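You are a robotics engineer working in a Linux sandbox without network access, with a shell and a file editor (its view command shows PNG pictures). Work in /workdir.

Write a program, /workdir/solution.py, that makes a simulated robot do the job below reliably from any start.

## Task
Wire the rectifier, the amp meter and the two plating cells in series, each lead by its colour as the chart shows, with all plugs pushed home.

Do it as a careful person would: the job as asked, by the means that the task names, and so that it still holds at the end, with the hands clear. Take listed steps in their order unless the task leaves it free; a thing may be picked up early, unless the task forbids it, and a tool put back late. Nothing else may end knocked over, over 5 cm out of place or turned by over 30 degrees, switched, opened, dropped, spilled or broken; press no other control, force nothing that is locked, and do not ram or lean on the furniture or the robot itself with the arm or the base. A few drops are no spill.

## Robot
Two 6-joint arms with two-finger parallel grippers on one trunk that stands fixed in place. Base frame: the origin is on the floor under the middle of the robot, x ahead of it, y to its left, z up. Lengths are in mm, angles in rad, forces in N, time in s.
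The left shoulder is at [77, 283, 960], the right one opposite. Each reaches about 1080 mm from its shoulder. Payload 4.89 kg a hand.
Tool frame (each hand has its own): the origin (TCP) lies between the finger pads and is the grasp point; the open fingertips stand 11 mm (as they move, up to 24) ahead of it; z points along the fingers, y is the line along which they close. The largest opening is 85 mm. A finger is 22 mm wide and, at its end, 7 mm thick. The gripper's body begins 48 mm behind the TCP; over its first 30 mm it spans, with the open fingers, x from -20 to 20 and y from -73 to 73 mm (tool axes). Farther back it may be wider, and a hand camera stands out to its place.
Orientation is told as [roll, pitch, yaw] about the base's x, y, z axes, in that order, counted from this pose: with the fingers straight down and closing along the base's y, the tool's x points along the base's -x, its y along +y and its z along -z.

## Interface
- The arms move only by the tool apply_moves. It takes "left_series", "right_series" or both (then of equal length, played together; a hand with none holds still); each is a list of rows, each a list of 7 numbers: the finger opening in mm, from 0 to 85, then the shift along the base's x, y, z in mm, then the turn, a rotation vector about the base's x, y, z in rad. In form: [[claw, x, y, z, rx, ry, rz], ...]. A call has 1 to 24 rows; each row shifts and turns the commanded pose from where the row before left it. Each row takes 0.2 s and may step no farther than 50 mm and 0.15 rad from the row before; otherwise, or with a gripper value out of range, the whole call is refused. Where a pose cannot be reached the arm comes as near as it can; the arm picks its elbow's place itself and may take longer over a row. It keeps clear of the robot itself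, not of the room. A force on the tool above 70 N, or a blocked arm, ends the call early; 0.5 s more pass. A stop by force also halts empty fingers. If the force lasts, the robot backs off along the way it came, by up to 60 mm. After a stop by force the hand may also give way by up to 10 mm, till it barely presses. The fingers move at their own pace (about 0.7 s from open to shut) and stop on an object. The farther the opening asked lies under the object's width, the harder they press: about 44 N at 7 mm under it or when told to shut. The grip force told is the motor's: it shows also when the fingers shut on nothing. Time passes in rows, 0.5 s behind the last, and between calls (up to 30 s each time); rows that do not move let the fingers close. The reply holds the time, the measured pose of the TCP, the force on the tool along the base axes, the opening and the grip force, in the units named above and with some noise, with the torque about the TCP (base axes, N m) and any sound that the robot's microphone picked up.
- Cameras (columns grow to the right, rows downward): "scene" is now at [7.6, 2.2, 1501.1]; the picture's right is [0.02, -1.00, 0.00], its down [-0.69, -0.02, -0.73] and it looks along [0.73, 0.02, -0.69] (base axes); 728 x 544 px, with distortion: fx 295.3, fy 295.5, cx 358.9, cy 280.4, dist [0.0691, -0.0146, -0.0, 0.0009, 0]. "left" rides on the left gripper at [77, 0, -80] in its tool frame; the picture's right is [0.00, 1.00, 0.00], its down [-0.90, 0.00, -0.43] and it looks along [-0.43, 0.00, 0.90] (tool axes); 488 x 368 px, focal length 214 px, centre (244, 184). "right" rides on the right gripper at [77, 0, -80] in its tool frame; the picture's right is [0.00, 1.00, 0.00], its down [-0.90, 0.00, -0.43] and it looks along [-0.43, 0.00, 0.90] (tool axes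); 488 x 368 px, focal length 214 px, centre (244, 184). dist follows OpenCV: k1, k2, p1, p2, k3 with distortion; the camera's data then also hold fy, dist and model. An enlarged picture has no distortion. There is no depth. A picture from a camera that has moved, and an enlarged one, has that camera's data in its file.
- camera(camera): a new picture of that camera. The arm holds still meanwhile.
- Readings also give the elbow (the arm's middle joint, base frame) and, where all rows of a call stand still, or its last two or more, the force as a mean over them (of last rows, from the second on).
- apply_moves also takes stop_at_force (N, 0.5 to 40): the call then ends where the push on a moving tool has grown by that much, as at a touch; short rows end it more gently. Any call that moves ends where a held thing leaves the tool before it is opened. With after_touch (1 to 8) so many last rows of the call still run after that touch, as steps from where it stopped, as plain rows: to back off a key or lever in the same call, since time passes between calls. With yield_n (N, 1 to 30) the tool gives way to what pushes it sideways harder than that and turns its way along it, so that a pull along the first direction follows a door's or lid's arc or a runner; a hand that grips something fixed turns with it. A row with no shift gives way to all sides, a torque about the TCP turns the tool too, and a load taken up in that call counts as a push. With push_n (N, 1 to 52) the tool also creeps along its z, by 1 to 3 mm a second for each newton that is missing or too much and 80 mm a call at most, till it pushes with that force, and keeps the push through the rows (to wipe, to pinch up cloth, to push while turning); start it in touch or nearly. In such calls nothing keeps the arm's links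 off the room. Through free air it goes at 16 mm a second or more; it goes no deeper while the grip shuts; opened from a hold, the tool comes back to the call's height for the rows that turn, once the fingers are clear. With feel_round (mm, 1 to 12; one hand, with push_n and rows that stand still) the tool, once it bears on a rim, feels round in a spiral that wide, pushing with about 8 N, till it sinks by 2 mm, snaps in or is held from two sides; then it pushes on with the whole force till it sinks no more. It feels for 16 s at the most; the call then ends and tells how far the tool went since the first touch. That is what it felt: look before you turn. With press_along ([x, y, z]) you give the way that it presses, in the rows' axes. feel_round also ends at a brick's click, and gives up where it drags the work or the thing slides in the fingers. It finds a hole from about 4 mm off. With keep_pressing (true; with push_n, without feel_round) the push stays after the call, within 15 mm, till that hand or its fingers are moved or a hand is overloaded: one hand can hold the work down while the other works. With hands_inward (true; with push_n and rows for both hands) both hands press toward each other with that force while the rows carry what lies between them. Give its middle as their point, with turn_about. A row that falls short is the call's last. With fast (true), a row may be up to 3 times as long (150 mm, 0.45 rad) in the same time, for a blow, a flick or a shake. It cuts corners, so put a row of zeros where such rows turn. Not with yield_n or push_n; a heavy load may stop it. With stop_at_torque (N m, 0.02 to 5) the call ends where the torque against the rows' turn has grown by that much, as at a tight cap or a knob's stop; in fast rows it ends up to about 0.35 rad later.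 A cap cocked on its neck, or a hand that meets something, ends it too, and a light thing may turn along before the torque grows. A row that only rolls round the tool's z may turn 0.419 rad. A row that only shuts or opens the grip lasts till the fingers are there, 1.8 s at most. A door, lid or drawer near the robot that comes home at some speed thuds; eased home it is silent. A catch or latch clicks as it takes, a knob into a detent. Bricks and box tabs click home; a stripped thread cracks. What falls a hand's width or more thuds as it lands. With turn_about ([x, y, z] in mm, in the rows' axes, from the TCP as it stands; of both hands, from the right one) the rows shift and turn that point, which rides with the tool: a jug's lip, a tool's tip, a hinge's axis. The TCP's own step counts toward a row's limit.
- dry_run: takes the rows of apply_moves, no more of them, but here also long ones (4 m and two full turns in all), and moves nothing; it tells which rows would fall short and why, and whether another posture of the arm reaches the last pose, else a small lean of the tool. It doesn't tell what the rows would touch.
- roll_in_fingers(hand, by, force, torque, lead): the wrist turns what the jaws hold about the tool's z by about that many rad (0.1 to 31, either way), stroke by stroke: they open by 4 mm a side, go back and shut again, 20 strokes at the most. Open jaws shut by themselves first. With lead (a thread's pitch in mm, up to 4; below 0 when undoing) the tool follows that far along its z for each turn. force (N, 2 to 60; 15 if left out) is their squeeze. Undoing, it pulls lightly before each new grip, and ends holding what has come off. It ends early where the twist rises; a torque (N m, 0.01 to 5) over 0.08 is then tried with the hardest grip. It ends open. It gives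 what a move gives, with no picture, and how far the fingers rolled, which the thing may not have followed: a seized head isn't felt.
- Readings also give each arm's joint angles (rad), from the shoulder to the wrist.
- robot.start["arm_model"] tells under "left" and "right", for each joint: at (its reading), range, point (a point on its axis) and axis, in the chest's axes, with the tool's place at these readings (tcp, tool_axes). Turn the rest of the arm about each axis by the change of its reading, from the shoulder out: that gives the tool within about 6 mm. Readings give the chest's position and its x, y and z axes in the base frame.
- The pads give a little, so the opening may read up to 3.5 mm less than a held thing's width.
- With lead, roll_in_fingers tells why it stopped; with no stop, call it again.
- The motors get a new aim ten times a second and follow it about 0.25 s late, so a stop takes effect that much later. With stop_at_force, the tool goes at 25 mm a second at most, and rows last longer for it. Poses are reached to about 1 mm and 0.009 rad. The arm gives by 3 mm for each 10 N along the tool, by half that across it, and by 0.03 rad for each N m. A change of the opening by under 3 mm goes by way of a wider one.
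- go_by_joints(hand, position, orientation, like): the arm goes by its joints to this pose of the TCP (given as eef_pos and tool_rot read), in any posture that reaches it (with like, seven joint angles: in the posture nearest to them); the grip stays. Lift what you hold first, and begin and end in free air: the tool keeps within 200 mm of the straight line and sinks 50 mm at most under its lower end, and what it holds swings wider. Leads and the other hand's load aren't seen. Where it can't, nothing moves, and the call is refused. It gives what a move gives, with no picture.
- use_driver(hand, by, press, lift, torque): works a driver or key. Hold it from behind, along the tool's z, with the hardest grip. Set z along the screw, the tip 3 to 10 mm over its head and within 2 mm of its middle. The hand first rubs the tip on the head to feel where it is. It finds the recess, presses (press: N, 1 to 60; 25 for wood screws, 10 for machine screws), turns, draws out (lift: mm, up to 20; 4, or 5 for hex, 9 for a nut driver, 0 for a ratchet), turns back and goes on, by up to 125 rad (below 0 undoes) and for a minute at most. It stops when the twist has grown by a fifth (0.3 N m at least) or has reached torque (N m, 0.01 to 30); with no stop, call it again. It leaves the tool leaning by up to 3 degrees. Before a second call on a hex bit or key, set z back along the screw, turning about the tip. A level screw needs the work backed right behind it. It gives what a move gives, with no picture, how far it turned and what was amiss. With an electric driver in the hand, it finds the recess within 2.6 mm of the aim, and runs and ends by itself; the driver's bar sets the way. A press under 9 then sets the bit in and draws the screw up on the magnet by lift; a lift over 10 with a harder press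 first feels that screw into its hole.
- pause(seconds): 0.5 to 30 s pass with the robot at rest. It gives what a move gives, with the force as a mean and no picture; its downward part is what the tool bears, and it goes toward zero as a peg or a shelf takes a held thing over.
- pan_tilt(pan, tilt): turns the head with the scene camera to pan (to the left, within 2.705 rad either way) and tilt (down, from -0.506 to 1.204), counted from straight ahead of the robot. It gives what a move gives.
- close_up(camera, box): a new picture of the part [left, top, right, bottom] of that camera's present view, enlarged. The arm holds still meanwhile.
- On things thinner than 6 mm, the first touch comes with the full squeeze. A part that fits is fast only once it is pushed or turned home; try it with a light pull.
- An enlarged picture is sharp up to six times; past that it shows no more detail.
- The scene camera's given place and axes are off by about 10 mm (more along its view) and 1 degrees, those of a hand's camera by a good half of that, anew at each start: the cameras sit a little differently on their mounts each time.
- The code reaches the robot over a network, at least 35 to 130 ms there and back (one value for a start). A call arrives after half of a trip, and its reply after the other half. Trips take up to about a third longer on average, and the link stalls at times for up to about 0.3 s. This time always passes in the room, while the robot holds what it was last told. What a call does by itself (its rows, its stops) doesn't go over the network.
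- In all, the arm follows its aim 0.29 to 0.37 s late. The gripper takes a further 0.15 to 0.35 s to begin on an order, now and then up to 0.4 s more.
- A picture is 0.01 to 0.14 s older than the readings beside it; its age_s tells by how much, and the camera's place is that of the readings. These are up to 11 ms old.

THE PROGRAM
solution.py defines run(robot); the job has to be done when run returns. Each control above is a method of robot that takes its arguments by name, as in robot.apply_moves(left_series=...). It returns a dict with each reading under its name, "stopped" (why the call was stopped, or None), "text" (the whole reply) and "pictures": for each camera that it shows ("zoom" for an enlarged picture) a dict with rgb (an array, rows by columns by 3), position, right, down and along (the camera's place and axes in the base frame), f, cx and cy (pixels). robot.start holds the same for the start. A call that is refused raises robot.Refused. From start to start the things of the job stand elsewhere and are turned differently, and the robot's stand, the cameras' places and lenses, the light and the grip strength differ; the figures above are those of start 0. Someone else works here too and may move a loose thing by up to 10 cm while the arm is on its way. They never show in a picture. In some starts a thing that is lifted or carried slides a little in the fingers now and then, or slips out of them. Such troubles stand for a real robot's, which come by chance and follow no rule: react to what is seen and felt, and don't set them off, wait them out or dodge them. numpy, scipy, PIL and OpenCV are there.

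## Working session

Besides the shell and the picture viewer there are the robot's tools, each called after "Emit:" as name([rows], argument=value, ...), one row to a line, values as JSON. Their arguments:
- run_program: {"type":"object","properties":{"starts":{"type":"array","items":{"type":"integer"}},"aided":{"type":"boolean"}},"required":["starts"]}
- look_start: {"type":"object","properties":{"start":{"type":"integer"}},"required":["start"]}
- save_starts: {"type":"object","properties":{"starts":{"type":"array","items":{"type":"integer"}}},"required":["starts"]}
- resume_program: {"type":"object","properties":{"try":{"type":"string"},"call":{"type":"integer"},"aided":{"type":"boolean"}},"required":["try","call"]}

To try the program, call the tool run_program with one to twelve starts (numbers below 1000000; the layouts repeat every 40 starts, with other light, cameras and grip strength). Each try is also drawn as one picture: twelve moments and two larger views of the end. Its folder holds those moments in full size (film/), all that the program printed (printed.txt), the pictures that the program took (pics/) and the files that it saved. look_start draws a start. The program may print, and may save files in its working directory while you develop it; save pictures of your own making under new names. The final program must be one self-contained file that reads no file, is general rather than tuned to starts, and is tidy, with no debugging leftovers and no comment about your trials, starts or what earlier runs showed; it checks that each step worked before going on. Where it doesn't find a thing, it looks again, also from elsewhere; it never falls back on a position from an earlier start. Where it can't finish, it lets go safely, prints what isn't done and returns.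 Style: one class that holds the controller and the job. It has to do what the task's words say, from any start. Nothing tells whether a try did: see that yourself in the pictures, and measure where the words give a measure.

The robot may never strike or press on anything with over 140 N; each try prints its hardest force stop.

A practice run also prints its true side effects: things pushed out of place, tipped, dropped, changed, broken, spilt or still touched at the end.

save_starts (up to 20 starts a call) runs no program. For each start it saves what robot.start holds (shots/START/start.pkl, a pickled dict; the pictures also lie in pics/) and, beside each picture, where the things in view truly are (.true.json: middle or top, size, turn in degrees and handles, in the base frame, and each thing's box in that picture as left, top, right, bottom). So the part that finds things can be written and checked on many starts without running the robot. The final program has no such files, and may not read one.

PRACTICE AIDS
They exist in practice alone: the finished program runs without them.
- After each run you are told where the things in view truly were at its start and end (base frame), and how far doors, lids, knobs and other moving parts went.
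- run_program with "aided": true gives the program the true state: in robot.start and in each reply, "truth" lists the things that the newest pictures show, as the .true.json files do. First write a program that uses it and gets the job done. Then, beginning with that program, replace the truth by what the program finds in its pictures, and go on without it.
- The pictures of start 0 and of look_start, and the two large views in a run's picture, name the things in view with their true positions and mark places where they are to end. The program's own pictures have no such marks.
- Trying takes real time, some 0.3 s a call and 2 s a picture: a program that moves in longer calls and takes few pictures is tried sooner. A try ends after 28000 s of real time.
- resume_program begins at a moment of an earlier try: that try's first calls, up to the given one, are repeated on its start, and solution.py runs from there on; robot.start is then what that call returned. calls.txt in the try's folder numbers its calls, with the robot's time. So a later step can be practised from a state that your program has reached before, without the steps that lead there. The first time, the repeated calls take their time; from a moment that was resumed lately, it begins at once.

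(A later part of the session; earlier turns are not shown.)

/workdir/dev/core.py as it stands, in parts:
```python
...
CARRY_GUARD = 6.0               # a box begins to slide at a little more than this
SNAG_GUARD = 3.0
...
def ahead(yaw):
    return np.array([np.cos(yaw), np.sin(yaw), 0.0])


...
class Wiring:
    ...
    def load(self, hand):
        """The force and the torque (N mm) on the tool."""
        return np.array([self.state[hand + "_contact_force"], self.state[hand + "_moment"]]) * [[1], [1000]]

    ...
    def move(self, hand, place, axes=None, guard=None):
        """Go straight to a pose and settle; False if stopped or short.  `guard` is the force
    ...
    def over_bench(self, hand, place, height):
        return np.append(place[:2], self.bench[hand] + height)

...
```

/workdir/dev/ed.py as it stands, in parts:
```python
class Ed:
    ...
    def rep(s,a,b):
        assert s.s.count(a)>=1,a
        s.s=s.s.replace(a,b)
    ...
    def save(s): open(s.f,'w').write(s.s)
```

```bash
cd /workdir; tail -60 solution.py; cat runs/021_start59/printed.txt | tail -40; cat dev/log_tail.py; cat dev/mkres.py; cat dev/mk.sh; cat dev/chk.py; cat dev/ed.py
```

```text
    def serve(s,socket,plug):
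        s.col=s.colours[socket]
        note('serve',socket,s.col,'call',s.n,'pic',len(LOG),None if plug is None else (plug['centre'].round(),np.degrees(plug_angles(plug['axes'])).round(),{k:v for k,v in s.grasp_for('scene',plug,s.tried[socket]).items() if k in('opening','fit','way','cost')},round(s.awkwardness(socket,plug))))
        Wiring.serve(s,socket,plug)
_print=print
def print(*a): note('PRINT',*a); _print(*a)
def save():
    open('trace.txt','w').write('\n'.join(TXT)+'\n')
    for e in LOG:
        p=dict(e['pic']); p['png']=cv2.imencode('.png',p.pop('rgb'))[1]; e['pic']=p
    pickle.dump(LOG,open('log.pkl','wb'))
WORST=False
FAULT=False
class Faulty(Dev):
    '''test only: lets go of plugs on the way, and leaves plugs half in'''
    def __init__(s,robot):
        Dev.__init__(s,robot); s.rng=np.random.default_rng(int(abs(robot.start['pictures']['scene']['position'][0])*1000)); s.faults=0
    def carry(s,hand,place,axes=None):
        if s.holding(hand) and s.faults<5 and s.rng.random()<0.06:
            s.faults+=1; here=s.pose(hand)[0]; s.move(hand,here+(place-here)*s.rng.random(),guard=6)
            note('PRINT FAULT drop at',s.pose(hand)[0].round(),sys._getframe(1).f_code.co_name,'pic',len(LOG)); s.grip(hand,22); s.grip(hand,0)
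        Dev.carry(s,hand,place,axes)
    def push_home(s,hand,socket,aim,tip):
        if s.faults<5 and s.rng.random()<0.15 and sys._getframe(1).f_code.co_name=='insert':
            s.faults+=1; d=s.rng.uniform(6,13); note('PRINT FAULT half in',round(d),'pic',len(LOG))
            s.move(hand,s.pose(hand)[0]+(7+d)*ahead(s.faces[socket[0]]['yaw']),guard=12); return True
        return Dev.push_home(s,hand,socket,aim,tip)
def run(robot):
    w=(Faulty if FAULT else Dev)(robot)
    if WORST:
        def aw(socket,plug):
            colour=plug['colour']; other=next(end for end in CHART[colour] if end!=socket)
            short=colour!='black'; others=[l['centre'] for l in w.lying if l['colour']!=colour]
            course=np.vstack([w.course(end) for end in ((socket,other) if short else (socket,))])
            return Wiring.awkwardness(w,socket,plug)-(0 if short and other in w.gaps else 38*sum(nearness(course,c) for c in others))-(60 if short and other in w.gaps else 0)
        w.awkwardness=aw
    try: w.run()
    finally: save()

def run(robot):
    robot.start['pictures']={c:robot.camera(camera=c)['pictures'][c] for c in ('scene','left','right')}
    w=Dev(robot)
    w.mounts={k:np.array(v) for k,v in {'scene': [2.341900303036119, 0.692903744007971, 0.6038099292092461, -0.004071557520908466, 0.01597441175851551, 0.010408917480928053], 'left': [1.993515099819031, 0.15763702351221637, -10.518689974800807, -0.002339159718990839, -0.004102740412322714, -0.00551792084816938], 'right': [-11.332736128025164, -0.9138624271010504, -1.0165581010827347, 0.0005298185106008541, -0.006092300659621352, -0.008315759885387852]}.items()}; w.bench={'scene': 740.0036991447801, 'left': 740.6063643520682, 'right': 739.401033937492}
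    w.faces={k:dict(middle=np.array(f['middle']),yaw=f['yaw']) for k,f in {'nickel cell': {'middle': [769.4861615186228, -224.7351191884797, 784.9010620117188], 'yaw': -0.006755522884988074}, 'rectifier': {'middle': [783.7143664322582, 265.3462881325749, 786.1063842773438], 'yaw': -0.0014405274262444681}, 'copper cell': {'middle': [778.0942023279077, -69.81017690325456, 784.9010620117188], 'yaw': 0.04696106882436939}, 'amp meter': {'middle': [762.5842106446727, 101.25982405144755, 786.1063842773438], 'yaw': -0.08689738551182062}}.items()}
    w.hands=dict(zip(BOXES,('left','left','right','right'))); w.gaps={('copper cell', 1): -0.1748983065231978, ('copper cell', -1): 0.24414775649647907, ('rectifier', 1): -0.43793326339080124, ('rectifier', -1): -0.27169246145111947, ('nickel cell', 1): 0.18494561524034564, ('nickel cell', -1): 0.5767944113480649, ('amp meter', 1): -0.9111535035023812}; w.pressed=set(w.gaps)
    w.find_boxes=w.calibrate_head=lambda: None; w.calibrate_hand=lambda h: None
    h='left'; pics=[]; socket=('amp meter',-1); other=w.other_end(socket)
    def say(t):
        w.call('pause',seconds=.5); v=w.look('scene',[[x,y,z] for x in (560,790) for y in (-90,260) for z in (740,800)])
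        _print(t,w.pose(h)[0].round(),w.load(h)[0],[(t['centre'],t['yaw'],t['tilt']) for t in w.state['truth'] if t['name']=='yellow plug' and t['centre'][2]!=785])
        pics.append(cv2.resize(v['picture']['rgb'],(440,330))); pics.append(cv2.resize(w.look(h)['picture']['rgb'],(440,330)))
    yaw=w.faces[socket[0]]['yaw']
    say('before')
    inside = 0.6 * w.place_of(socket) + 0.4 * w.place_of(other) - 62 * ahead(yaw)
    w.travel(h, w.over_bench(h, inside, 120), tool_axes(yaw, 0.1)); w.grip(h,0)
    w.move(h, w.over_bench(h, inside, 33), guard=3); say('down')
    for far in (60,90,120,150,180):
        ok=w.move(h, w.over_bench(h, inside-far*ahead(yaw), 33), guard=5); say(f'{far} {ok}')
    w.move(h, w.pose(h)[0] + 70 * ahead(yaw), guard=3); w.withdraw(h); w.park(h); say('after')
    cv2.imwrite('sheet.png',np.vstack([np.hstack(pics[k:k+4]) for k in range(0,len(pics),4)])[...,::-1])
before [ 539.  430. 1051.] [-1.   0.4  0.2] [([737.0, 135.0, 755.0], -79.0, 59)]
down [704.  32. 773.] [ 0.3 -0.7  0.9] [([737.0, 135.0, 755.0], -79.0, 59)]
60 True [646.  37. 774.] [ 1.4 -1.4  0. ] [([737.0, 136.0, 756.0], -66.0, 59)]
90 False [620.  39. 774.] [0.  0.4 1.1] [([711.0, 119.0, 777.0], -82.0, 84)]
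120 False [614.  39. 774.] [ 0.8 -0.1 -0.1] []
150 False [609.  40. 774.] [1.5 0.  0.8] []
180 False [606.  40. 774.] [ 0.7  0.2 -0.3] []
after [ 540.  429. 1052.] [0.1 0.5 0.8] [([650.0, 148.0, 746.0], -29.0, 90)]

# ---- dev logging
import pickle, inspect, time, sys
np.set_printoptions(precision=2,suppress=True,linewidth=200)
LOG=[]; TXT=[]
def note(*a): TXT.append(' '.join(str(x) for x in a))
_fs=seated_gap
def seated_gap(view,colour,socket,yaw):
    r=_fs(view,colour,socket,yaw)
    if r<99: note('  seated',colour,f"gap {r:.1f}")
    return r
_fh=fit_held
def fit_held(view,colour,tool,opening):
    r=_fh(view,colour,tool,opening)
    note('  held',colour,'gap',opening,'at',(r[0]-tool[0])@tool[1],'ang',np.degrees(plug_angles(tool_axes(0,GRASP_TILT)@tool[1].T@r[1])).round(1),f'q {r[2].mean():.2f}')
    return r
class Dev(Wiring):
    n=0
    def call(s,control,**a):
        r=Wiring.call(s,control,**a); s.n+=1
        if r.get('stopped'): note('  STOP call',s.n,[f.function for f in inspect.stack()[2:7]],r['stopped'][:90])
        for k in r:
            if 'reach' in k: note('  REACH',s.n,[f.function for f in inspect.stack()[3:6]],r[k])
        t=r.get('text','')
        if 'heard' in t: note('  call',s.n,t[t.index('heard'):].split('\n')[0][:60])
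        return r
    def look(s,camera,points=None):
        v=Wiring.look(s,camera,points); box=None
        fn=[f.function for f in inspect.stack()[1:4]]
        LOG.append(dict(tag={'overview':fn[1],'pick':'see_closer'}.get(fn[0],fn[0]),n=s.n,cam=camera,box=box,pic=v['picture'],mount=s.mounts[camera].copy(),bench=dict(s.bench),colour=getattr(s,'col',None),gaps=dict(s.gaps),name=getattr(s,'nm',None),faces={k:dict(middle=f['middle'],yaw=f['yaw']) for k,f in s.faces.items()},st={k:x for k,x in s.state.items() if k not in('pictures','arm_model','text')}))
        return v
    def trace(s):
        fr=sys._getframe(2); L=fr.f_locals
        if fr.f_code.co_name=='push_home' and 'depth' in L:
            off=L['off']; note(f"    d {L['depth']:5.1f} off {off@np.cross(UP,L['axis']):4.1f} {off[2]:4.1f} push {L['push']:5.1f} side {L['sideways'].round(1)} bend {L['bending'].round()}",'SNAP' if L['since_snap'] else '')
    def play(s,*a,**k):
        s.trace(); return Wiring.play(s,*a,**k)
    def ease_off(s,*a):
        s.trace(); return Wiring.ease_off(s,*a)
    def inspect(s,hand,name):
        s.nm=name; Wiring.inspect(s,hand,name)
    def reach_in(s,hand,socket,plug,grasp):
        o=overhang(s.hanging(s.colours[socket]),grasp['place'],plug)
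        note('  reach way',grasp['way'],'open',grasp['opening'],'score',round(plug['score'],2),'overhang',round(max(o,-999)))
        r=Wiring.reach_in(s,hand,socket,plug,grasp)
        if o>=-8: note('  UNDER',round(o),'aside',r.round(),'call',s.n,'pic',len(LOG))
        return r
    def draw_out(s,*a):
        note('PRINT draw_out',a,'call',s.n); Wiring.draw_out(s,*a)
    def close_on(s,hand,grasp):
        if grasp['slide'].any(): note('PRINT slide',np.linalg.norm(grasp['slide']).round(),'pic',len(LOG))
        Wiring.close_on(s,hand,grasp)
    def search(s):
        note('PRINT search'); Wiring.search(s)
    def survey(s):
        Wiring.survey(s); note('survey pic',len(LOG)-1,[(p['colour'][:3],round(p['score'],2)) for p in s.lying],'seated',len(s.gaps))
    def serve(s,socket,plug):
        s.col=s.colours[socket]
        note('serve',socket,s.col,'call',s.n,'pic',len(LOG),None if plug is None else (plug['centre'].round(),np.degrees(plug_angles(plug['axes'])).round(),{k:v for k,v in s.grasp_for('scene',plug,s.tried[socket]).items() if k in('opening','fit','way','cost')},round(s.awkwardness(socket,plug))))
        Wiring.serve(s,socket,plug)
_print=print
def print(*a): note('PRINT',*a); _print(*a)
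def save():
    open('trace.txt','w').write('\n'.join(TXT)+'\n')
    for e in LOG:
        p=dict(e['pic']); p['png']=cv2.imencode('.png',p.pop('rgb'))[1]; e['pic']=p
    pickle.dump(LOG,open('log.pkl','wb'))
WORST=False
FAULT=False
class Faulty(Dev):
    '''test only: lets go of plugs on the way, and leaves plugs half in'''
    def __init__(s,robot):
        Dev.__init__(s,robot); s.rng=np.random.default_rng(int(abs(robot.start['pictures']['scene']['position'][0])*1000)); s.faults=0
    def carry(s,hand,place,axes=None):
        if s.holding(hand) and s.faults<5 and s.rng.random()<0.06:
            s.faults+=1; here=s.pose(hand)[0]; s.move(hand,here+(place-here)*s.rng.random(),guard=6)
            note('PRINT FAULT drop at',s.pose(hand)[0].round(),sys._getframe(1).f_code.co_name,'pic',len(LOG)); s.grip(hand,22); s.grip(hand,0)
        Dev.carry(s,hand,place,axes)
    def push_home(s,hand,socket,aim,tip):
        if s.faults<5 and s.rng.random()<0.15 and sys._getframe(1).f_code.co_name=='insert':
            s.faults+=1; d=s.rng.uniform(6,13); note('PRINT FAULT half in',round(d),'pic',len(LOG))
            s.move(hand,s.pose(hand)[0]+(7+d)*ahead(s.faces[socket[0]]['yaw']),guard=12); return True
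        return Dev.push_home(s,hand,socket,aim,tip)
def run(robot):
    w=(Faulty if FAULT else Dev)(robot)
    if WORST:
        def aw(socket,plug):
            colour=plug['colour']; other=next(end for end in CHART[colour] if end!=socket)
            short=colour!='black'; others=[l['centre'] for l in w.lying if l['colour']!=colour]
            course=np.vstack([w.course(end) for end in ((socket,other) if short else (socket,))])
            return Wiring.awkwardness(w,socket,plug)-(0 if short and other in w.gaps else 38*sum(nearness(course,c) for c in others))-(60 if short and other in w.gaps else 0)
        w.awkwardness=aw
    try: w.run()
    finally: save()
# python mkres.py RUN PIC : solution.py that goes on from the state at that logged picture
import sys,pickle
import numpy as np
run,k=sys.argv[1],int(sys.argv[2]); log=pickle.load(open(run+'/log.pkl','rb')); e=log[k]
mounts={x['cam']:x['mount'].tolist() for x in log[:k+1]}
faces={n:dict(middle=f['middle'].tolist(),yaw=float(f['yaw'])) for n,f in e['faces'].items()}
tail=f'''
def run(robot):
    robot.start['pictures']={{c:robot.camera(camera=c)['pictures'][c] for c in ('scene','left','right')}}
    w=Dev(robot)
    w.mounts={{k:np.array(v) for k,v in {mounts}.items()}}; w.bench={ {k:float(v) for k,v in e['bench'].items()} }
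    w.faces={{k:dict(middle=np.array(f['middle']),yaw=f['yaw']) for k,f in {faces}.items()}}
    w.hands=dict(zip(BOXES,('left','left','right','right'))); w.gaps={ {k:float(v) for k,v in e['gaps'].items()} }; w.pressed=set(w.gaps)
    w.find_boxes=w.calibrate_head=lambda: None; w.calibrate_hand=lambda h: None
    try: w.run()
    finally: save()
'''
open('/workdir/solution.py','w').write(open('core.py').read()+open('log_tail.py').read()+tail); print('call',e['n'],e['tag'])
cd /workdir && cat dev/core.py dev/log_tail.py > solution.py && python -c "import solution"
import sys,re,glob
# summary of traces
for run in sys.argv[1:]:
    L=open(run+'/trace.txt').read().split('\n'); offs=[]; got=False; n=0; mx=0; miss=0; held=0
    for l in L:
        if l.startswith('serve'): n+=1
        if l.startswith('  held'): got=False; held+=1
        m=re.match(r'    d +(\S+) off +(\S+) +(\S+) push +(\S+)',l)
        if m:
            d,y,z,p=map(float,m.groups()); mx=max(mx,p)
            if d>8 and not got: got=True; offs.append(f'{y:.1f},{z:.1f}')
    print(run.split('/')[-1],'serves',n,'held',held,'maxpush',mx,'offs',' '.join(offs))
    for l in L:
        if l.startswith(('PRINT','  UNDER','  REACH','  STOP')) and 'All plugs' not in l or ('heard' in l and 'snap' not in l): print('     ',l[:170])
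class Ed:
    def __init__(s,f='/workdir/dev/core.py'): s.f=f; s.s=open(f).read()
    def rep(s,a,b):
        assert s.s.count(a)>=1,a
        s.s=s.s.replace(a,b)
    def between(s,a,b,new):
        i=s.s.index(a); j=s.s.index(b,i); s.s=s.s[:i]+new+s.s[j:]
    def save(s): open(s.f,'w').write(s.s)
```

```bash
cd /workdir/dev && cp core.py core_v4.py && python - <<'E'
from ed import Ed
e=Ed()
e.rep('''            self.move(hand, self.over_bench(hand, inside - 150 * ahead(yaw), 33), guard=SNAG_GUARD)
''','''            for _ in range(10):
                if (self.move(hand, self.over_bench(hand, inside - 125 * ahead(yaw), 33), guard=CARRY_GUARD - 1)
                        or np.linalg.norm(self.load(hand)[0]) > SNAG_GUARD):
                    break
''')
e.save()
E
python mkres.py ../runs/019_start59 84
```

```text
call 429 survey
```

Emit:
resume_program(try="019_start59", call=429, aided=true)

```text
start 59: the program ran to its end; ended at 943 s after 107 calls; force stops 0; side effects: none; picture: runs/022_start59/film.png
truly, at the start (base frame, mm): red lead middle [608.0, 143.0, 745.0]; red plug middle [669.0, 225.0, 746.0], turned -65.0 degrees; red plug middle [708.0, 138.0, 746.0], turned -64.0 degrees; yellow lead middle [595.0, 46.0, 744.0]; yellow plug middle [689.0, 75.0, 747.0], turned -106.0 degrees; yellow plug middle [677.0, -18.0, 746.0], turned -98.0 degrees; blue lead middle [572.0, -172.0, 743.0]; blue plug middle [649.0, -106.0, 746.0], turned -77.0 degrees; blue plug middle [670.0, -199.0, 746.0], turned -77.0 degrees; black lead middle [481.0, 41.0, 672.0]; black plug middle [566.0, 351.0, 748.0], turned -64.0 degrees; black plug middle [634.0, -228.0, 748.0], turned -102.0 degrees; nickel cell middle [812.0, -225.0, 801.0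], turned -93.0 degrees; copper cell middle [826.0, -68.0, 801.0], turned -87.0 degrees
truly, at the end (base frame, mm): red lead middle [678.0, 181.0, 774.0]; red plug middle [773.0, 233.0, 785.0], turned -90.0 degrees; red plug middle [757.0, 131.0, 785.0], turned -93.0 degrees; yellow lead middle [672.0, 19.0, 770.0]; yellow plug middle [753.0, 67.0, 785.0], turned -94.0 degrees; yellow plug middle [765.0, -38.0, 785.0], turned -88.0 degrees; blue lead middle [675.0, -145.0, 773.0]; blue plug middle [768.0, -102.0, 785.0], turned -88.0 degrees; blue plug middle [758.0, -192.0, 785.0], turned -90.0 degrees; black lead middle [596.0, 43.0, 755.0]; black plug middle [773.0, 297.0, 785.0], turned -83.0 degrees; black plug middle [757.0, -256.0, 785.0], turned -92.0 degrees; rectifier middle [835.0, 265.0, 799.0], turned -90.0 degrees; nickel cell middle [820.0, -225.0, 801.0], turned -91.0 degrees
yellow lead at the amp meter: there was no room for the hand at the plug
All plugs are home.
```

```bash
cd /workdir; sh dev/mk.sh
```

```text
(no output)
```

Emit:
run_program(starts=[99,84,98,127,172,163,168,94,80,82,85,89], aided=true)

```text
start 99: the program ran to its end; ended at 766 s after 447 calls; force stops 0; side effects: none; picture: runs/023_start99/film.png
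truly, at the start (base frame, mm): red lead middle [608.0, 143.0, 745.0]; red plug middle [669.0, 225.0, 746.0], turned -65.0 degrees; red plug middle [708.0, 138.0, 746.0], turned -64.0 degrees; yellow lead middle [595.0, 46.0, 744.0]; yellow plug middle [689.0, 75.0, 747.0], turned -106.0 degrees; yellow plug middle [677.0, -18.0, 746.0], turned -98.0 degrees; blue lead middle [572.0, -172.0, 743.0]; blue plug middle [649.0, -106.0, 746.0], turned -77.0 degrees; blue plug middle [670.0, -199.0, 746.0], turned -77.0 degrees; black lead middle [481.0, 41.0, 672.0]; black plug middle [566.0, 351.0, 748.0], turned -64.0 degrees; black plug middle [634.0, -228.0, 748.0], turned -102.0 degrees; nickel cell middle [812.0, -225.0, 801.0], turned -93.0 degrees; copper cell middle [826.0, -68.0, 801.0], turned -87.0 degrees; rectifier middle [835.0, 265.0, 799.0], turned -90.0 degrees; amp meter middle [809.0, 94.0, 794.0], turned -93.0 degrees
truly, at the end (base frame, mm): red lead middle [675.0, 186.0, 772.0]; red plug middle [773.0, 233.0, 785.0], turned -90.0 degrees; red plug middle [753.0, 128.0, 785.0], turned -92.0 degrees; yellow lead middle [672.0, 9.0, 771.0]; yellow plug middle [750.0, 64.0, 785.0], turned -92.0 degrees; yellow plug middle [768.0, -38.0, 785.0], turned -87.0 degrees; blue lead middle [675.0, -141.0, 773.0]; blue plug middle [771.0, -102.0, 785.0], turned -87.0 degrees; blue plug middle [754.0, -189.0, 785.0], turned -93.0 degrees; black lead middle [589.0, 14.0, 755.0]; black plug middle [773.0, 297.0, 785.0], turned -90.0 degrees; black plug middle [751.0, -253.0, 785.0], turned -96.0 degrees; rectifier middle [835.0, 265.0, 799.0], turned -90.0 degrees; nickel cell middle [815.0, -225.0, 801.0], turned -93.0 degrees
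All plugs are home.

start 84: the program ran to its end; ended at 743 s after 437 calls; force stops 0; side effects: none; picture: runs/023_start84/film.png
truly, at the start (base frame, mm): red lead middle [612.0, 161.0, 744.0]; red plug middle [687.0, 229.0, 746.0], turned -75.0 degrees; red plug middle [710.0, 137.0, 746.0], turned -77.0 degrees; yellow lead middle [629.0, 47.0, 743.0]; yellow plug middle [730.0, 54.0, 746.0], turned -114.0 degrees; yellow plug middle [691.0, -33.0, 746.0], turned -114.0 degrees; blue lead middle [665.0, -208.0, 743.0]; blue plug middle [718.0, -123.0, 746.0], turned -60.0 degrees; blue plug middle [766.0, -205.0, 746.0], turned -60.0 degrees; black lead middle [597.0, 34.0, 743.0]; black plug middle [753.0, 329.0, 746.0], turned -90.0 degrees; black plug middle [737.0, -270.0, 746.0], turned -92.0 degrees; nickel cell middle [875.0, -280.0, 801.0], turned -86.0 degrees; copper cell middle [876.0, -112.0, 801.0], turned -91.0 degrees
truly, at the end (base frame, mm): red lead middle [721.0, 117.0, 768.0]; red plug middle [799.0, 179.0, 785.0], turned -90.0 degrees; red plug middle [814.0, 72.0, 785.0], turned -88.0 degrees; yellow lead middle [731.0, -39.0, 773.0]; yellow plug middle [816.0, 8.0, 785.0], turned -88.0 degrees; yellow plug middle [823.0, -79.0, 785.0], turned -90.0 degrees; blue lead middle [733.0, -199.0, 772.0]; blue plug middle [823.0, -143.0, 785.0], turned -91.0 degrees; blue plug middle [816.0, -253.0, 785.0], turned -86.0 degrees; black lead middle [689.0, -23.0, 755.0]; black plug middle [799.0, 243.0, 785.0], turned -91.0 degrees; black plug middle [821.0, -316.0, 785.0], turned -86.0 degrees
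All plugs are home.

start 98: the program ran to its end; ended at 827 s after 478 calls; force stops 0; side effects: none; picture: runs/023_start98/film.png
truly, at the start (base frame, mm): red lead middle [687.0, 193.0, 745.0]; red plug middle [786.0, 216.0, 746.0], turned -105.0 degrees; red plug middle [761.0, 124.0, 746.0], turned -105.0 degrees; yellow lead middle [696.0, -68.0, 744.0]; yellow plug middle [744.0, 22.0, 746.0], turned -55.0 degrees; yellow plug middle [797.0, -57.0, 746.0], turned -57.0 degrees; blue lead middle [654.0, -191.0, 744.0]; blue plug middle [755.0, -185.0, 746.0], turned -114.0 degrees; blue plug middle [716.0, -272.0, 746.0], turned -113.0 degrees; black lead middle [717.0, 62.0, 743.0]; black plug middle [905.0, 338.0, 746.0], turned -98.0 degrees; black plug middle [817.0, -256.0, 746.0], turned -99.0 degrees; nickel cell middle [928.0, -282.0, 801.0], turned -89.0 degrees; copper cell middle [918.0, -110.0, 801.0], turned -84.0 degrees; rectifier middle [929.0, 220.0, 799.0], turned -92.0 degrees
truly, at the end (base frame, mm): red lead middle [782.0, 133.0, 772.0]; red plug middle [866.0, 190.0, 785.0], turned -92.0 degrees; red plug middle [873.0, 77.0, 785.0], turned -90.0 degrees; yellow lead middle [779.0, -40.0, 765.0]; yellow plug middle [873.0, 13.0, 785.0], turned -90.0 degrees; yellow plug middle [856.0, -85.0, 785.0], turned -84.0 degrees; blue lead middle [780.0, -201.0, 771.0]; blue plug middle [863.0, -148.0, 785.0], turned -84.0 degrees; blue plug middle [873.0, -249.0, 785.0], turned -90.0 degrees; black lead middle [738.0, 17.0, 754.0]; black plug middle [868.0, 254.0, 785.0], turned -92.0 degrees; black plug middle [873.0, -312.0, 785.0], turned -91.0 degrees
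All plugs are home.

start 127: the program ran to its end; ended at 749 s after 431 calls; force stops 0; side effects: none; picture: runs/023_start127/film.png
truly, at the start (base frame, mm): red lead middle [673.0, 215.0, 743.0]; red plug middle [730.0, 298.0, 746.0], turned -63.0 degrees; red plug middle [774.0, 213.0, 746.0], turned -63.0 degrees; yellow lead middle [710.0, 29.0, 743.0]; yellow plug middle [796.0, 83.0, 746.0], turned -86.0 degrees; yellow plug middle [802.0, -13.0, 746.0], turned -86.0 degrees; blue lead middle [715.0, -127.0, 744.0]; blue plug middle [798.0, -70.0, 746.0], turned -83.0 degrees; blue plug middle [809.0, -164.0, 746.0], turned -83.0 degrees; black lead middle [638.0, 173.0, 742.0]; black plug middle [791.0, 469.0, 746.0], turned -91.0 degrees; black plug middle [777.0, -131.0, 746.0], turned -91.0 degrees
truly, at the end (base frame, mm): red lead middle [776.0, 231.0, 773.0]; red plug middle [872.0, 280.0, 785.0], turned -89.0 degrees; red plug middle [856.0, 176.0, 785.0], turned -90.0 degrees; yellow lead middle [776.0, 61.0, 773.0]; yellow plug middle [856.0, 112.0, 785.0], turned -91.0 degrees; yellow plug middle [873.0, 19.0, 785.0], turned -90.0 degrees; blue lead middle [784.0, -92.0, 767.0]; blue plug middle [873.0, -45.0, 785.0], turned -90.0 degrees; blue plug middle [868.0, -139.0, 785.0], turned -89.0 degrees; black lead middle [727.0, 100.0, 754.0]; black plug middle [870.0, 344.0, 785.0], turned -89.0 degrees; black plug middle [869.0, -203.0, 785.0], turned -89.0 degrees
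All plugs are home.

start 172: the program ran to its end; ended at 761 s after 459 calls; force stops 0; side effects: none; picture: runs/023_start172/film.png
truly, at the start (base frame, mm): red lead middle [681.0, 47.0, 743.0]; red plug middle [739.0, 130.0, 746.0], turned -63.0 degrees; red plug middle [782.0, 46.0, 746.0], turned -63.0 degrees; yellow lead middle [617.0, -126.0, 746.0]; yellow plug middle [673.0, -40.0, 746.0], turned -61.0 degrees; yellow plug middle [718.0, -125.0, 746.0], turned -62.0 degrees; blue lead middle [716.0, -237.0, 743.0]; blue plug middle [817.0, -237.0, 746.0], turned -118.0 degrees; blue plug middle [773.0, -321.0, 746.0], turned -118.0 degrees; black lead middle [628.0, -98.0, 742.0]; black plug middle [750.0, 212.0, 746.0], turned -85.0 degrees; black plug middle [798.0, -386.0, 746.0], turned -85.0 degrees; rectifier middle [911.0, 125.0, 799.0], turned -85.0 degrees; nickel cell middle [935.0, -380.0, 801.0], turned -90.0 degrees
truly, at the end (base frame, mm): red lead middle [767.0, 21.0, 774.0]; red plug middle [852.0, 87.0, 785.0], turned -85.0 degrees; red plug middle [856.0, -27.0, 785.0], turned -79.0 degrees; yellow lead middle [781.0, -144.0, 773.0]; yellow plug middle [867.0, -89.0, 785.0], turned -80.0 degrees; yellow plug middle [870.0, -182.0, 785.0], turned -88.0 degrees; blue lead middle [785.0, -297.0, 774.0]; blue plug middle [872.0, -246.0, 785.0], turned -88.0 degrees; blue plug middle [873.0, -348.0, 785.0], turned -91.0 degrees; black lead middle [694.0, -129.0, 752.0]; black plug middle [846.0, 151.0, 785.0], turned -85.0 degrees; black plug middle [873.0, -412.0, 785.0], turned -90.0 degrees
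All plugs are home.

start 163: the program ran to its end; ended at 776 s after 450 calls; force stops 0; side effects: none; picture: runs/023_start163/film.png
truly, at the start (base frame, mm): red lead middle [569.0, 114.0, 743.0]; red plug middle [666.0, 144.0, 746.0], turned -101.0 degrees; red plug middle [648.0, 51.0, 746.0], turned -101.0 degrees; yellow lead middle [586.0, -109.0, 743.0]; yellow plug middle [648.0, -34.0, 746.0], turned -72.0 degrees; yellow plug middle [693.0, -125.0, 746.0], turned -73.0 degrees; blue lead middle [567.0, -101.0, 746.0]; blue plug middle [669.0, -76.0, 746.0], turned -100.0 degrees; blue plug middle [640.0, -165.0, 746.0], turned -102.0 degrees; black lead middle [465.0, -60.0, 642.0]; black plug middle [559.0, 223.0, 747.0], turned -63.0 degrees; black plug middle [574.0, -333.0, 747.0], turned -113.0 degrees; copper cell middle [825.0, -164.0, 801.0], turned -91.0 degrees; nickel cell middle [807.0, -340.0, 801.0], turned -94.0 degrees; rectifier middle [816.0, 173.0, 799.0], turned -85.0 degrees
truly, at the end (base frame, mm): red lead middle [677.0, 78.0, 773.0]; red plug middle [758.0, 135.0, 785.0], turned -84.0 degrees; red plug middle [772.0, 37.0, 785.0], turned -89.0 degrees; yellow lead middle [684.0, -79.0, 774.0]; yellow plug middle [773.0, -27.0, 785.0], turned -89.0 degrees; yellow plug middle [772.0, -132.0, 785.0], turned -91.0 degrees; blue lead middle [673.0, -241.0, 773.0]; blue plug middle [771.0, -196.0, 785.0], turned -92.0 degrees; blue plug middle [750.0, -303.0, 785.0], turned -94.0 degrees; black lead middle [578.0, -99.0, 755.0]; black plug middle [751.0, 198.0, 785.0], turned -84.0 degrees; black plug middle [746.0, -367.0, 785.0], turned -122.0 degrees; nickel cell middle [810.0, -340.0, 801.0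], turned -94.0 degrees; carbon pad middle [790.0, 595.0, 744.0], turned -90.0 degrees
All plugs are home.

start 168: the program ran to its end; ended at 752 s after 437 calls; force stops 0; side effects: none; picture: runs/023_start168/film.png
truly, at the start (base frame, mm): red lead middle [598.0, 195.0, 743.0]; red plug middle [668.0, 268.0, 746.0], turned -72.0 degrees; red plug middle [697.0, 177.0, 746.0], turned -72.0 degrees; yellow lead middle [538.0, 102.0, 743.0]; yellow plug middle [609.0, 175.0, 746.0], turned -72.0 degrees; yellow plug middle [638.0, 84.0, 746.0], turned -72.0 degrees; blue lead middle [582.0, -145.0, 743.0]; blue plug middle [642.0, -64.0, 746.0], turned -64.0 degrees; blue plug middle [683.0, -149.0, 746.0], turned -64.0 degrees; black lead middle [513.0, 86.0, 741.0]; black plug middle [638.0, 395.0, 746.0], turned -86.0 degrees; black plug middle [680.0, -203.0, 746.0], turned -86.0 degrees; nickel cell middle [817.0, -196.0, 801.0], turned -106.0 degrees; rectifier middle [835.0, 315.0, 799.0], turned -90.0 degrees; copper cell middle [835.0, -13.0, 801.0], turned -90.0 degrees; amp meter middle [833.0, 143.0, 794.0], turned -91.0 degrees
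truly, at the end (base frame, mm): red lead middle [685.0, 228.0, 774.0]; red plug middle [773.0, 283.0, 785.0], turned -90.0 degrees; red plug middle [773.0, 174.0, 785.0], turned -90.0 degrees; yellow lead middle [685.0, 64.0, 773.0]; yellow plug middle [774.0, 111.0, 785.0], turned -90.0 degrees; yellow plug middle [773.0, 19.0, 785.0], turned -90.0 degrees; blue lead middle [683.0, -86.0, 773.0]; blue plug middle [773.0, -45.0, 785.0], turned -91.0 degrees; blue plug middle [768.0, -149.0, 785.0], turned -106.0 degrees; black lead middle [586.0, 85.0, 753.0]; black plug middle [773.0, 347.0, 785.0], turned -90.0 degrees; black plug middle [750.0, -210.0, 785.0], turned -106.0 degrees; rectifier middle [835.0, 315.0, 799.0], turned -90.0 degrees; nickel cell middle [819.0, -197.0, 801.0], turned -106.0 degrees
All plugs are home.

start 94: the program ran to its end; ended at 787 s after 429 calls; force stops 0; side effects: none; picture: runs/023_start94/film.png
truly, at the start (base frame, mm): red lead middle [684.0, 248.0, 744.0]; red plug middle [774.0, 275.0, 746.0], turned -103.0 degrees; red plug middle [771.0, 190.0, 746.0], turned -100.0 degrees; yellow lead middle [689.0, 23.0, 743.0]; yellow plug middle [780.0, 67.0, 746.0], turned -93.0 degrees; yellow plug middle [776.0, -29.0, 746.0], turned -93.0 degrees; blue lead middle [656.0, -151.0, 744.0]; blue plug middle [718.0, -72.0, 746.0], turned -66.0 degrees; blue plug middle [758.0, -159.0, 746.0], turned -68.0 degrees; black lead middle [655.0, 23.0, 743.0]; black plug middle [813.0, 319.0, 746.0], turned -94.0 degrees; black plug middle [795.0, -282.0, 746.0], turned -93.0 degrees
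truly, at the end (base frame, mm): red lead middle [778.0, 179.0, 764.0]; red plug middle [859.0, 235.0, 785.0], turned -92.0 degrees; red plug middle [865.0, 126.0, 785.0], turned -84.0 degrees; yellow lead middle [778.0, 12.0, 773.0]; yellow plug middle [871.0, 63.0, 785.0], turned -85.0 degrees; yellow plug middle [861.0, -29.0, 785.0], turned -83.0 degrees; blue lead middle [782.0, -140.0, 764.0]; blue plug middle [868.0, -93.0, 785.0], turned -84.0 degrees; blue plug middle [866.0, -191.0, 785.0], turned -92.0 degrees; black lead middle [758.0, -2.0, 754.0]; black plug middle [862.0, 299.0, 785.0], turned -92.0 degrees; black plug middle [864.0, -255.0, 785.0], turned -92.0 degrees
All plugs are home.

start 80: the program ran to its end; ended at 758 s after 427 calls; force stops 0; side effects: none; picture: runs/023_start80/film.png
truly, at the start (base frame, mm): red lead middle [675.0, 189.0, 743.0]; red plug middle [766.0, 234.0, 746.0], turned -92.0 degrees; red plug middle [763.0, 139.0, 746.0], turned -92.0 degrees; yellow lead middle [712.0, -37.0, 743.0]; yellow plug middle [774.0, 44.0, 746.0], turned -66.0 degrees; yellow plug middle [814.0, -43.0, 746.0], turned -66.0 degrees; blue lead middle [644.0, -181.0, 743.0]; blue plug middle [733.0, -134.0, 746.0], turned -90.0 degrees; blue plug middle [733.0, -229.0, 746.0], turned -90.0 degrees; black lead middle [641.0, 16.0, 742.0]; black plug middle [808.0, 306.0, 746.0], turned -94.0 degrees; black plug middle [768.0, -293.0, 746.0], turned -94.0 degrees
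truly, at the end (base frame, mm): red lead middle [773.0, 172.0, 774.0]; red plug middle [868.0, 228.0, 785.0], turned -82.0 degrees; red plug middle [854.0, 126.0, 785.0], turned -84.0 degrees; yellow lead middle [778.0, 10.0, 773.0]; yellow plug middle [861.0, 62.0, 785.0], turned -85.0 degrees; yellow plug middle [873.0, -30.0, 785.0], turned -90.0 degrees; blue lead middle [777.0, -141.0, 772.0]; blue plug middle [872.0, -93.0, 785.0], turned -91.0 degrees; blue plug middle [857.0, -194.0, 785.0], turned -85.0 degrees; black lead middle [687.0, 15.0, 752.0]; black plug middle [859.0, 292.0, 785.0], turned -82.0 degrees; black plug middle [862.0, -258.0, 785.0], turned -86.0 degrees
All plugs are home.

start 82: the program ran to its end; ended at 825 s after 498 calls; force stops 0; side effects: none; picture: runs/023_start82/film.png
truly, at the start (base frame, mm): red lead middle [677.0, 172.0, 743.0]; red plug middle [778.0, 166.0, 746.0], turned -121.0 degrees; red plug middle [729.0, 85.0, 746.0], turned -121.0 degrees; yellow lead middle [731.0, -135.0, 743.0]; yellow plug middle [806.0, -66.0, 746.0], turned -76.0 degrees; yellow plug middle [829.0, -159.0, 746.0], turned -76.0 degrees; blue lead middle [661.0, -227.0, 743.0]; blue plug middle [759.0, -202.0, 746.0], turned -103.0 degrees; blue plug middle [737.0, -295.0, 746.0], turned -103.0 degrees; black lead middle [611.0, -51.0, 740.0]; black plug middle [793.0, 229.0, 746.0], turned -97.0 degrees; black plug middle [718.0, -367.0, 746.0], turned -97.0 degrees
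truly, at the end (base frame, mm): red lead middle [775.0, 64.0, 774.0]; red plug middle [851.0, 123.0, 785.0], turned -85.0 degrees; red plug middle [873.0, 23.0, 785.0], turned -90.0 degrees; yellow lead middle [785.0, -87.0, 772.0]; yellow plug middle [873.0, -40.0, 785.0], turned -90.0 degrees; yellow plug middle [873.0, -131.0, 785.0], turned -90.0 degrees; blue lead middle [780.0, -243.0, 774.0]; blue plug middle [873.0, -195.0, 785.0], turned -90.0 degrees; blue plug middle [863.0, -302.0, 785.0], turned -94.0 degrees; black lead middle [678.0, -80.0, 753.0]; black plug middle [846.0, 187.0, 785.0], turned -85.0 degrees; black plug middle [858.0, -366.0, 785.0], turned -95.0 degrees
All plugs are home.

start 85: the program ran to its end; ended at 778 s after 464 calls; force stops 0; side effects: none; picture: runs/023_start85/film.png
truly, at the start (base frame, mm): red lead middle [682.0, 253.0, 743.0]; red plug middle [755.0, 324.0, 746.0], turned -74.0 degrees; red plug middle [781.0, 233.0, 746.0], turned -74.0 degrees; yellow lead middle [665.0, 73.0, 744.0]; yellow plug middle [733.0, 144.0, 746.0], turned -74.0 degrees; yellow plug middle [769.0, 53.0, 746.0], turned -75.0 degrees; blue lead middle [718.0, -30.0, 743.0]; blue plug middle [818.0, -16.0, 746.0], turned -110.0 degrees; blue plug middle [786.0, -106.0, 746.0], turned -110.0 degrees; black lead middle [643.0, 52.0, 743.0]; black plug middle [740.0, 373.0, 746.0], turned -77.0 degrees; black plug middle [830.0, -220.0, 746.0], turned -81.0 degrees
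truly, at the end (base frame, mm): red lead middle [771.0, 231.0, 774.0]; red plug middle [859.0, 290.0, 785.0], turned -88.0 degrees; red plug middle [858.0, 176.0, 785.0], turned -88.0 degrees; yellow lead middle [782.0, 57.0, 764.0]; yellow plug middle [861.0, 112.0, 785.0], turned -88.0 degrees; yellow plug middle [873.0, 16.0, 785.0], turned -90.0 degrees; blue lead middle [784.0, -94.0, 773.0]; blue plug middle [873.0, -48.0, 785.0], turned -90.0 degrees; blue plug middle [872.0, -140.0, 785.0], turned -89.0 degrees; black lead middle [731.0, 78.0, 753.0]; black plug middle [856.0, 354.0, 785.0], turned -88.0 degrees; black plug middle [873.0, -204.0, 785.0], turned -90.0 degrees
All plugs are home.

start 89: the program ran to its end; ended at 815 s after 478 calls; force stops 0; side effects: none; picture: runs/023_start89/film.png
truly, at the start (base frame, mm): red lead middle [691.0, 174.0, 743.0]; red plug middle [780.0, 222.0, 746.0], turned -89.0 degrees; red plug middle [781.0, 127.0, 746.0], turned -89.0 degrees; yellow lead middle [676.0, 1.0, 743.0]; yellow plug middle [778.0, 8.0, 746.0], turned -115.0 degrees; yellow plug middle [738.0, -79.0, 746.0], turned -115.0 degrees; blue lead middle [704.0, -170.0, 743.0]; blue plug middle [792.0, -120.0, 746.0], turned -88.0 degrees; blue plug middle [795.0, -215.0, 746.0], turned -88.0 degrees; black lead middle [632.0, 2.0, 742.0]; black plug middle [747.0, 316.0, 746.0], turned -84.0 degrees; black plug middle [808.0, -281.0, 746.0], turned -84.0 degrees
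truly, at the end (base frame, mm): red lead middle [771.0, 133.0, 774.0]; red plug middle [873.0, 183.0, 785.0], turned -90.0 degrees; red plug middle [843.0, 72.0, 785.0], turned -89.0 degrees; yellow lead middle [760.0, -36.0, 773.0]; yellow plug middle [844.0, 8.0, 785.0], turned -89.0 degrees; yellow plug middle [854.0, -77.0, 785.0], turned -94.0 degrees; blue lead middle [771.0, -188.0, 773.0]; blue plug middle [849.0, -141.0, 785.0], turned -95.0 degrees; blue plug middle [866.0, -245.0, 785.0], turned -102.0 degrees; black lead middle [691.0, -12.0, 752.0]; black plug middle [873.0, 247.0, 785.0], turned -91.0 degrees; black plug middle [853.0, -308.0, 785.0], turned -102.0 degrees
All plugs are home.
```

```bash
cd /workdir; python dev/chk.py runs/023_*
```

```text
023_start127 serves 8 held 8 maxpush 17.3 offs -0.0,0.3 0.5,-0.2 0.4,-0.0 0.0,0.3 0.6,0.6 -0.0,0.5 0.3,0.5 -0.1,0.6
023_start163 serves 8 held 8 maxpush 16.6 offs -0.0,-0.0 0.4,0.1 -0.4,0.1 0.1,-0.3 0.5,0.6 -0.1,0.4 -0.2,-0.4 -0.7,-0.3
023_start168 serves 8 held 8 maxpush 18.0 offs -0.1,0.6 0.3,-0.1 -0.4,-0.1 -0.1,0.1 0.4,0.5 0.1,0.6 0.3,0.2 0.2,0.0
023_start172 serves 8 held 8 maxpush 17.2 offs 0.7,0.3 -0.2,0.4 -0.0,-0.5 -0.0,-0.3 0.1,-0.3 -0.3,0.4 -0.0,0.2 -0.1,0.4
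        UNDER -8 aside [0. 0. 0.] call 138 pic 29
        REACH 185 ['play', 'move', 'travel'] row 1 (row 1: joint 3 at its end (1 is at the shoulder); short by 4.0 mm and 0.017 rad)
        REACH 444 ['play', 'move', 'travel'] row 2 (row 2: the arm is stretched; short by 3.0 mm and 0.017 rad)
        REACH 445 ['play', 'move', 'travel'] row 1 (row 1: joint 3 at its end (1 is at the shoulder); short by 3.0 mm and 0.017 rad)
023_start80 serves 8 held 8 maxpush 18.1 offs 0.3,-0.1 0.3,-0.5 -0.2,0.0 0.3,0.1 0.3,0.2 0.5,0.4 -0.4,0.3 0.4,0.6
023_start82 serves 8 held 8 maxpush 18.3 offs 0.4,0.2 0.5,-0.4 0.3,-0.3 0.5,-0.1 -0.4,0.4 -0.2,-0.0 0.2,-0.5 -0.2,0.5
023_start84 serves 8 held 8 maxpush 19.9 offs -0.1,-0.8 0.4,-0.1 0.1,-0.4 -0.4,-0.0 0.6,0.6 0.3,-0.5 0.5,0.3 0.4,0.3
      PRINT slide 28.0 pic 23
023_start85 serves 8 held 8 maxpush 21.4 offs -0.0,0.4 -0.1,0.6 -0.2,-0.2 -0.2,-0.2 -0.8,-0.1 0.2,0.1 0.1,0.5 -0.1,0.2
023_start89 serves 8 held 8 maxpush 17.6 offs 0.0,-0.3 0.0,-0.5 0.6,0.6 0.8,0.3 0.6,0.7 0.5,0.4 0.0,0.5 -0.2,0.6
023_start94 serves 8 held 8 maxpush 19.9 offs -0.1,0.1 -0.0,0.1 0.3,0.2 0.2,0.1 -0.3,0.4 0.1,0.7 0.3,0.3 0.3,0.4
023_start98 serves 9 held 8 maxpush 15.6 offs -0.2,-0.2 -0.3,-0.2 -0.3,0.1 -0.0,-1.1 -0.0,0.7 -0.7,0.4 -0.4,0.0 -0.3,0.3
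      PRINT search
        UNDER 22 aside [ 15. -26.   0.] call 414 pic 75
023_start99 serves 8 held 8 maxpush 16.1 offs -0.0,-0.5 0.3,0.2 -0.3,-0.5 -0.1,0.4 0.3,-0.1 -0.1,-0.3 -0.2,-0.1 0.3,-0.5
        UNDER 7 aside [ 5. -9.  0.] call 381 pic 64
```

View /workdir/runs/023_start163/film.png

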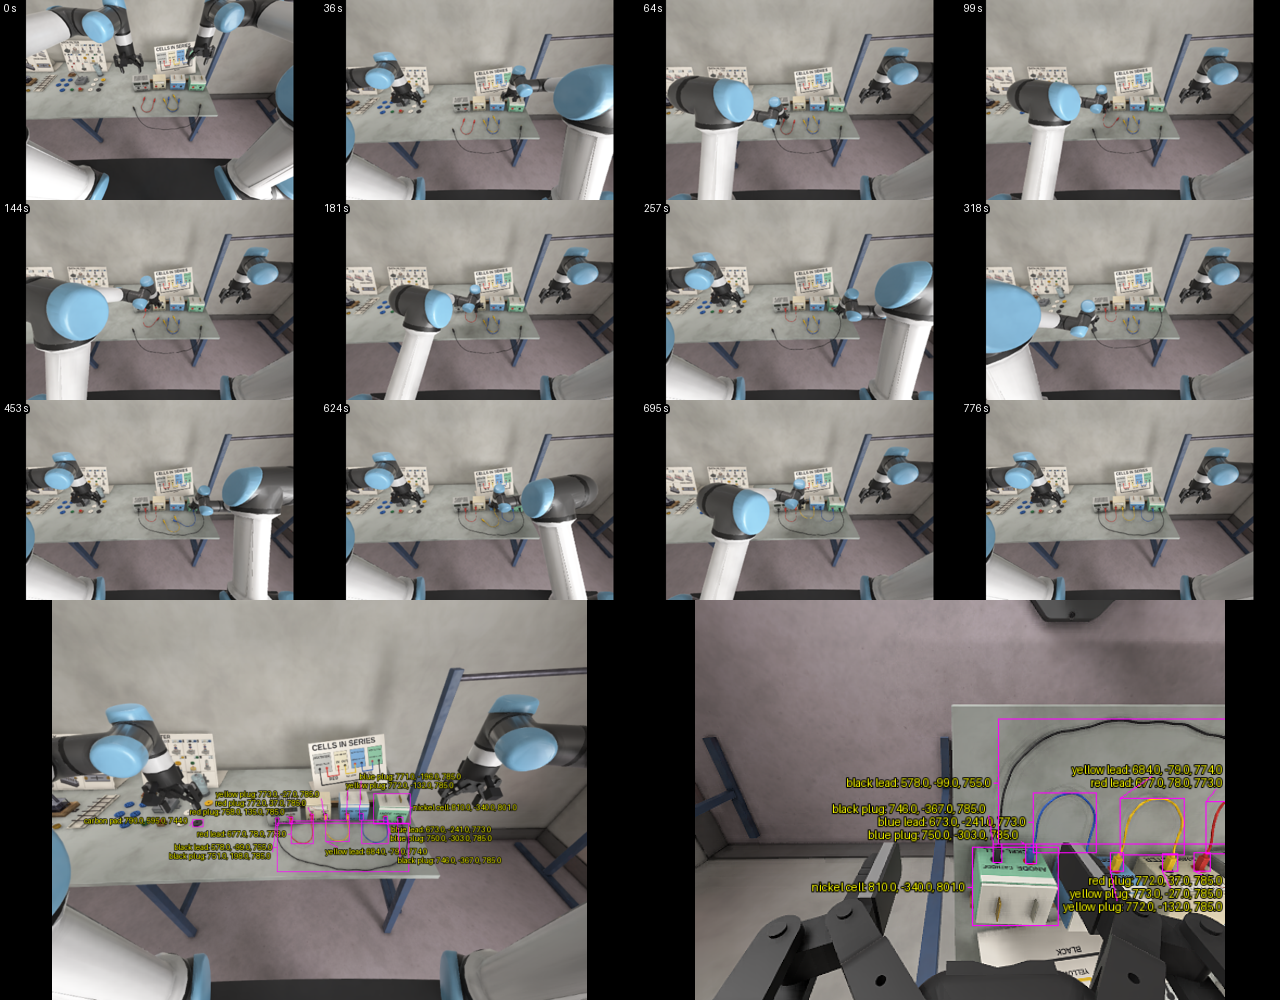

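```bash
cd /workdir; grep -v '^    d ' runs/023_start98/trace.txt | cut -c1-250 | tail -42; cat dev/show.py
```

```text
serve ('copper cell', -1) blue call 226 pic 42 (array([ 761., -185.,  749.]), array([-29.,   0.,  39.]), {'opening': 28.0, 'fit': True, 'way': 0, 'cost': 0.0}, 31)
  reach way 0 open 28.0 score 0.91 overhang -60
  held blue gap 11.9 at [-1.64  0.26 23.9 ] ang [-0.1  0.4  1.2] q 0.83
  call 255 heard: snap
  seated yellow gap 0.1
  seated blue gap 0.2
survey pic 48 [('blu', 0.89), ('bla', 0.92), ('bla', 0.9)] seated 5
serve ('nickel cell', 1) blue call 273 pic 49 (array([ 722., -274.,  748.]), array([-55.,   0., -16.]), {'opening': 28.0, 'fit': True, 'way': 0, 'cost': 0.0}, -37)
  reach way 0 open 28.0 score 0.89 overhang -147
  held blue gap 11.9 at [-0.6  -0.39 24.89] ang [-0.6  3.2  0.9] q 0.86
  call 308 heard: snap
  seated blue gap 0.5
survey pic 56 [('bla', 0.9)] seated 6
serve ('rectifier', 1) black call 328 pic 57 (array([905., 338., 748.]), array([ -7.,   0., -25.]), {'opening': 28.0, 'fit': False, 'way': 17, 'cost': 23.0}, 37)
  reach way 17 open 28.0 score 0.94 overhang -121
  seated red gap 0.3
survey pic 62 [('bla', 0.91)] seated 6
serve ('rectifier', 1) black call 353 pic 63 (array([770., 257., 748.]), array([-19.,   0., -23.]), {'opening': 28.0, 'fit': True, 'way': 0, 'cost': 0.0}, 26)
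  reach way 0 open 28.0 score 0.95 overhang -34
  held black gap 11.7 at [ 0.17 -0.52 22.44] ang [-0.6  1.2  1.4] q 0.81
  call 382 heard: snap
  seated black gap -0.1
  seated red gap 0.2
survey pic 70 [] seated 7
PRINT search
  seated blue gap 0.5
serve ('nickel cell', -1) black call 405 pic 74 (array([ 815., -256.,  746.]), array([-8.,  0., -1.]), {'opening': 28.0, 'fit': True, 'way': 0, 'cost': 0.0}, 14)
  reach way 0 open 28.0 score 0.85 overhang 22
  UNDER 22 aside [ 15. -26.   0.] call 414 pic 75
  held black gap 11.8 at [ 0.52  0.21 23.1 ] ang [-0.4  0.8  0.1] q 0.84
  call 441 heard: snap
  seated blue gap 0.8
  seated black gap 0.1
  seated black gap -0.1
  seated red gap 0.1
  seated red gap 0.1
  seated yellow gap 0.1
  seated yellow gap 0.2
  seated blue gap 0.2
  seated blue gap 0.8
  seated black gap -0.0
PRINT All plugs are home.
from lib import *
run=sys.argv[1]; nc=int(sys.argv[2]); sc=float(sys.argv[3]); tags=sys.argv[4].split(','); a,b=(map(int,sys.argv[5].split(':')) if len(sys.argv)>5 else (0,999))
log=load(run)
sheet([(e['pic']['rgb'],f"{i} {e['tag']}") for i,e in enumerate(log) if e['tag'].split(' ')[0] in tags or str(i) in tags or tags==['all']][a:b],nc,sc)
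```

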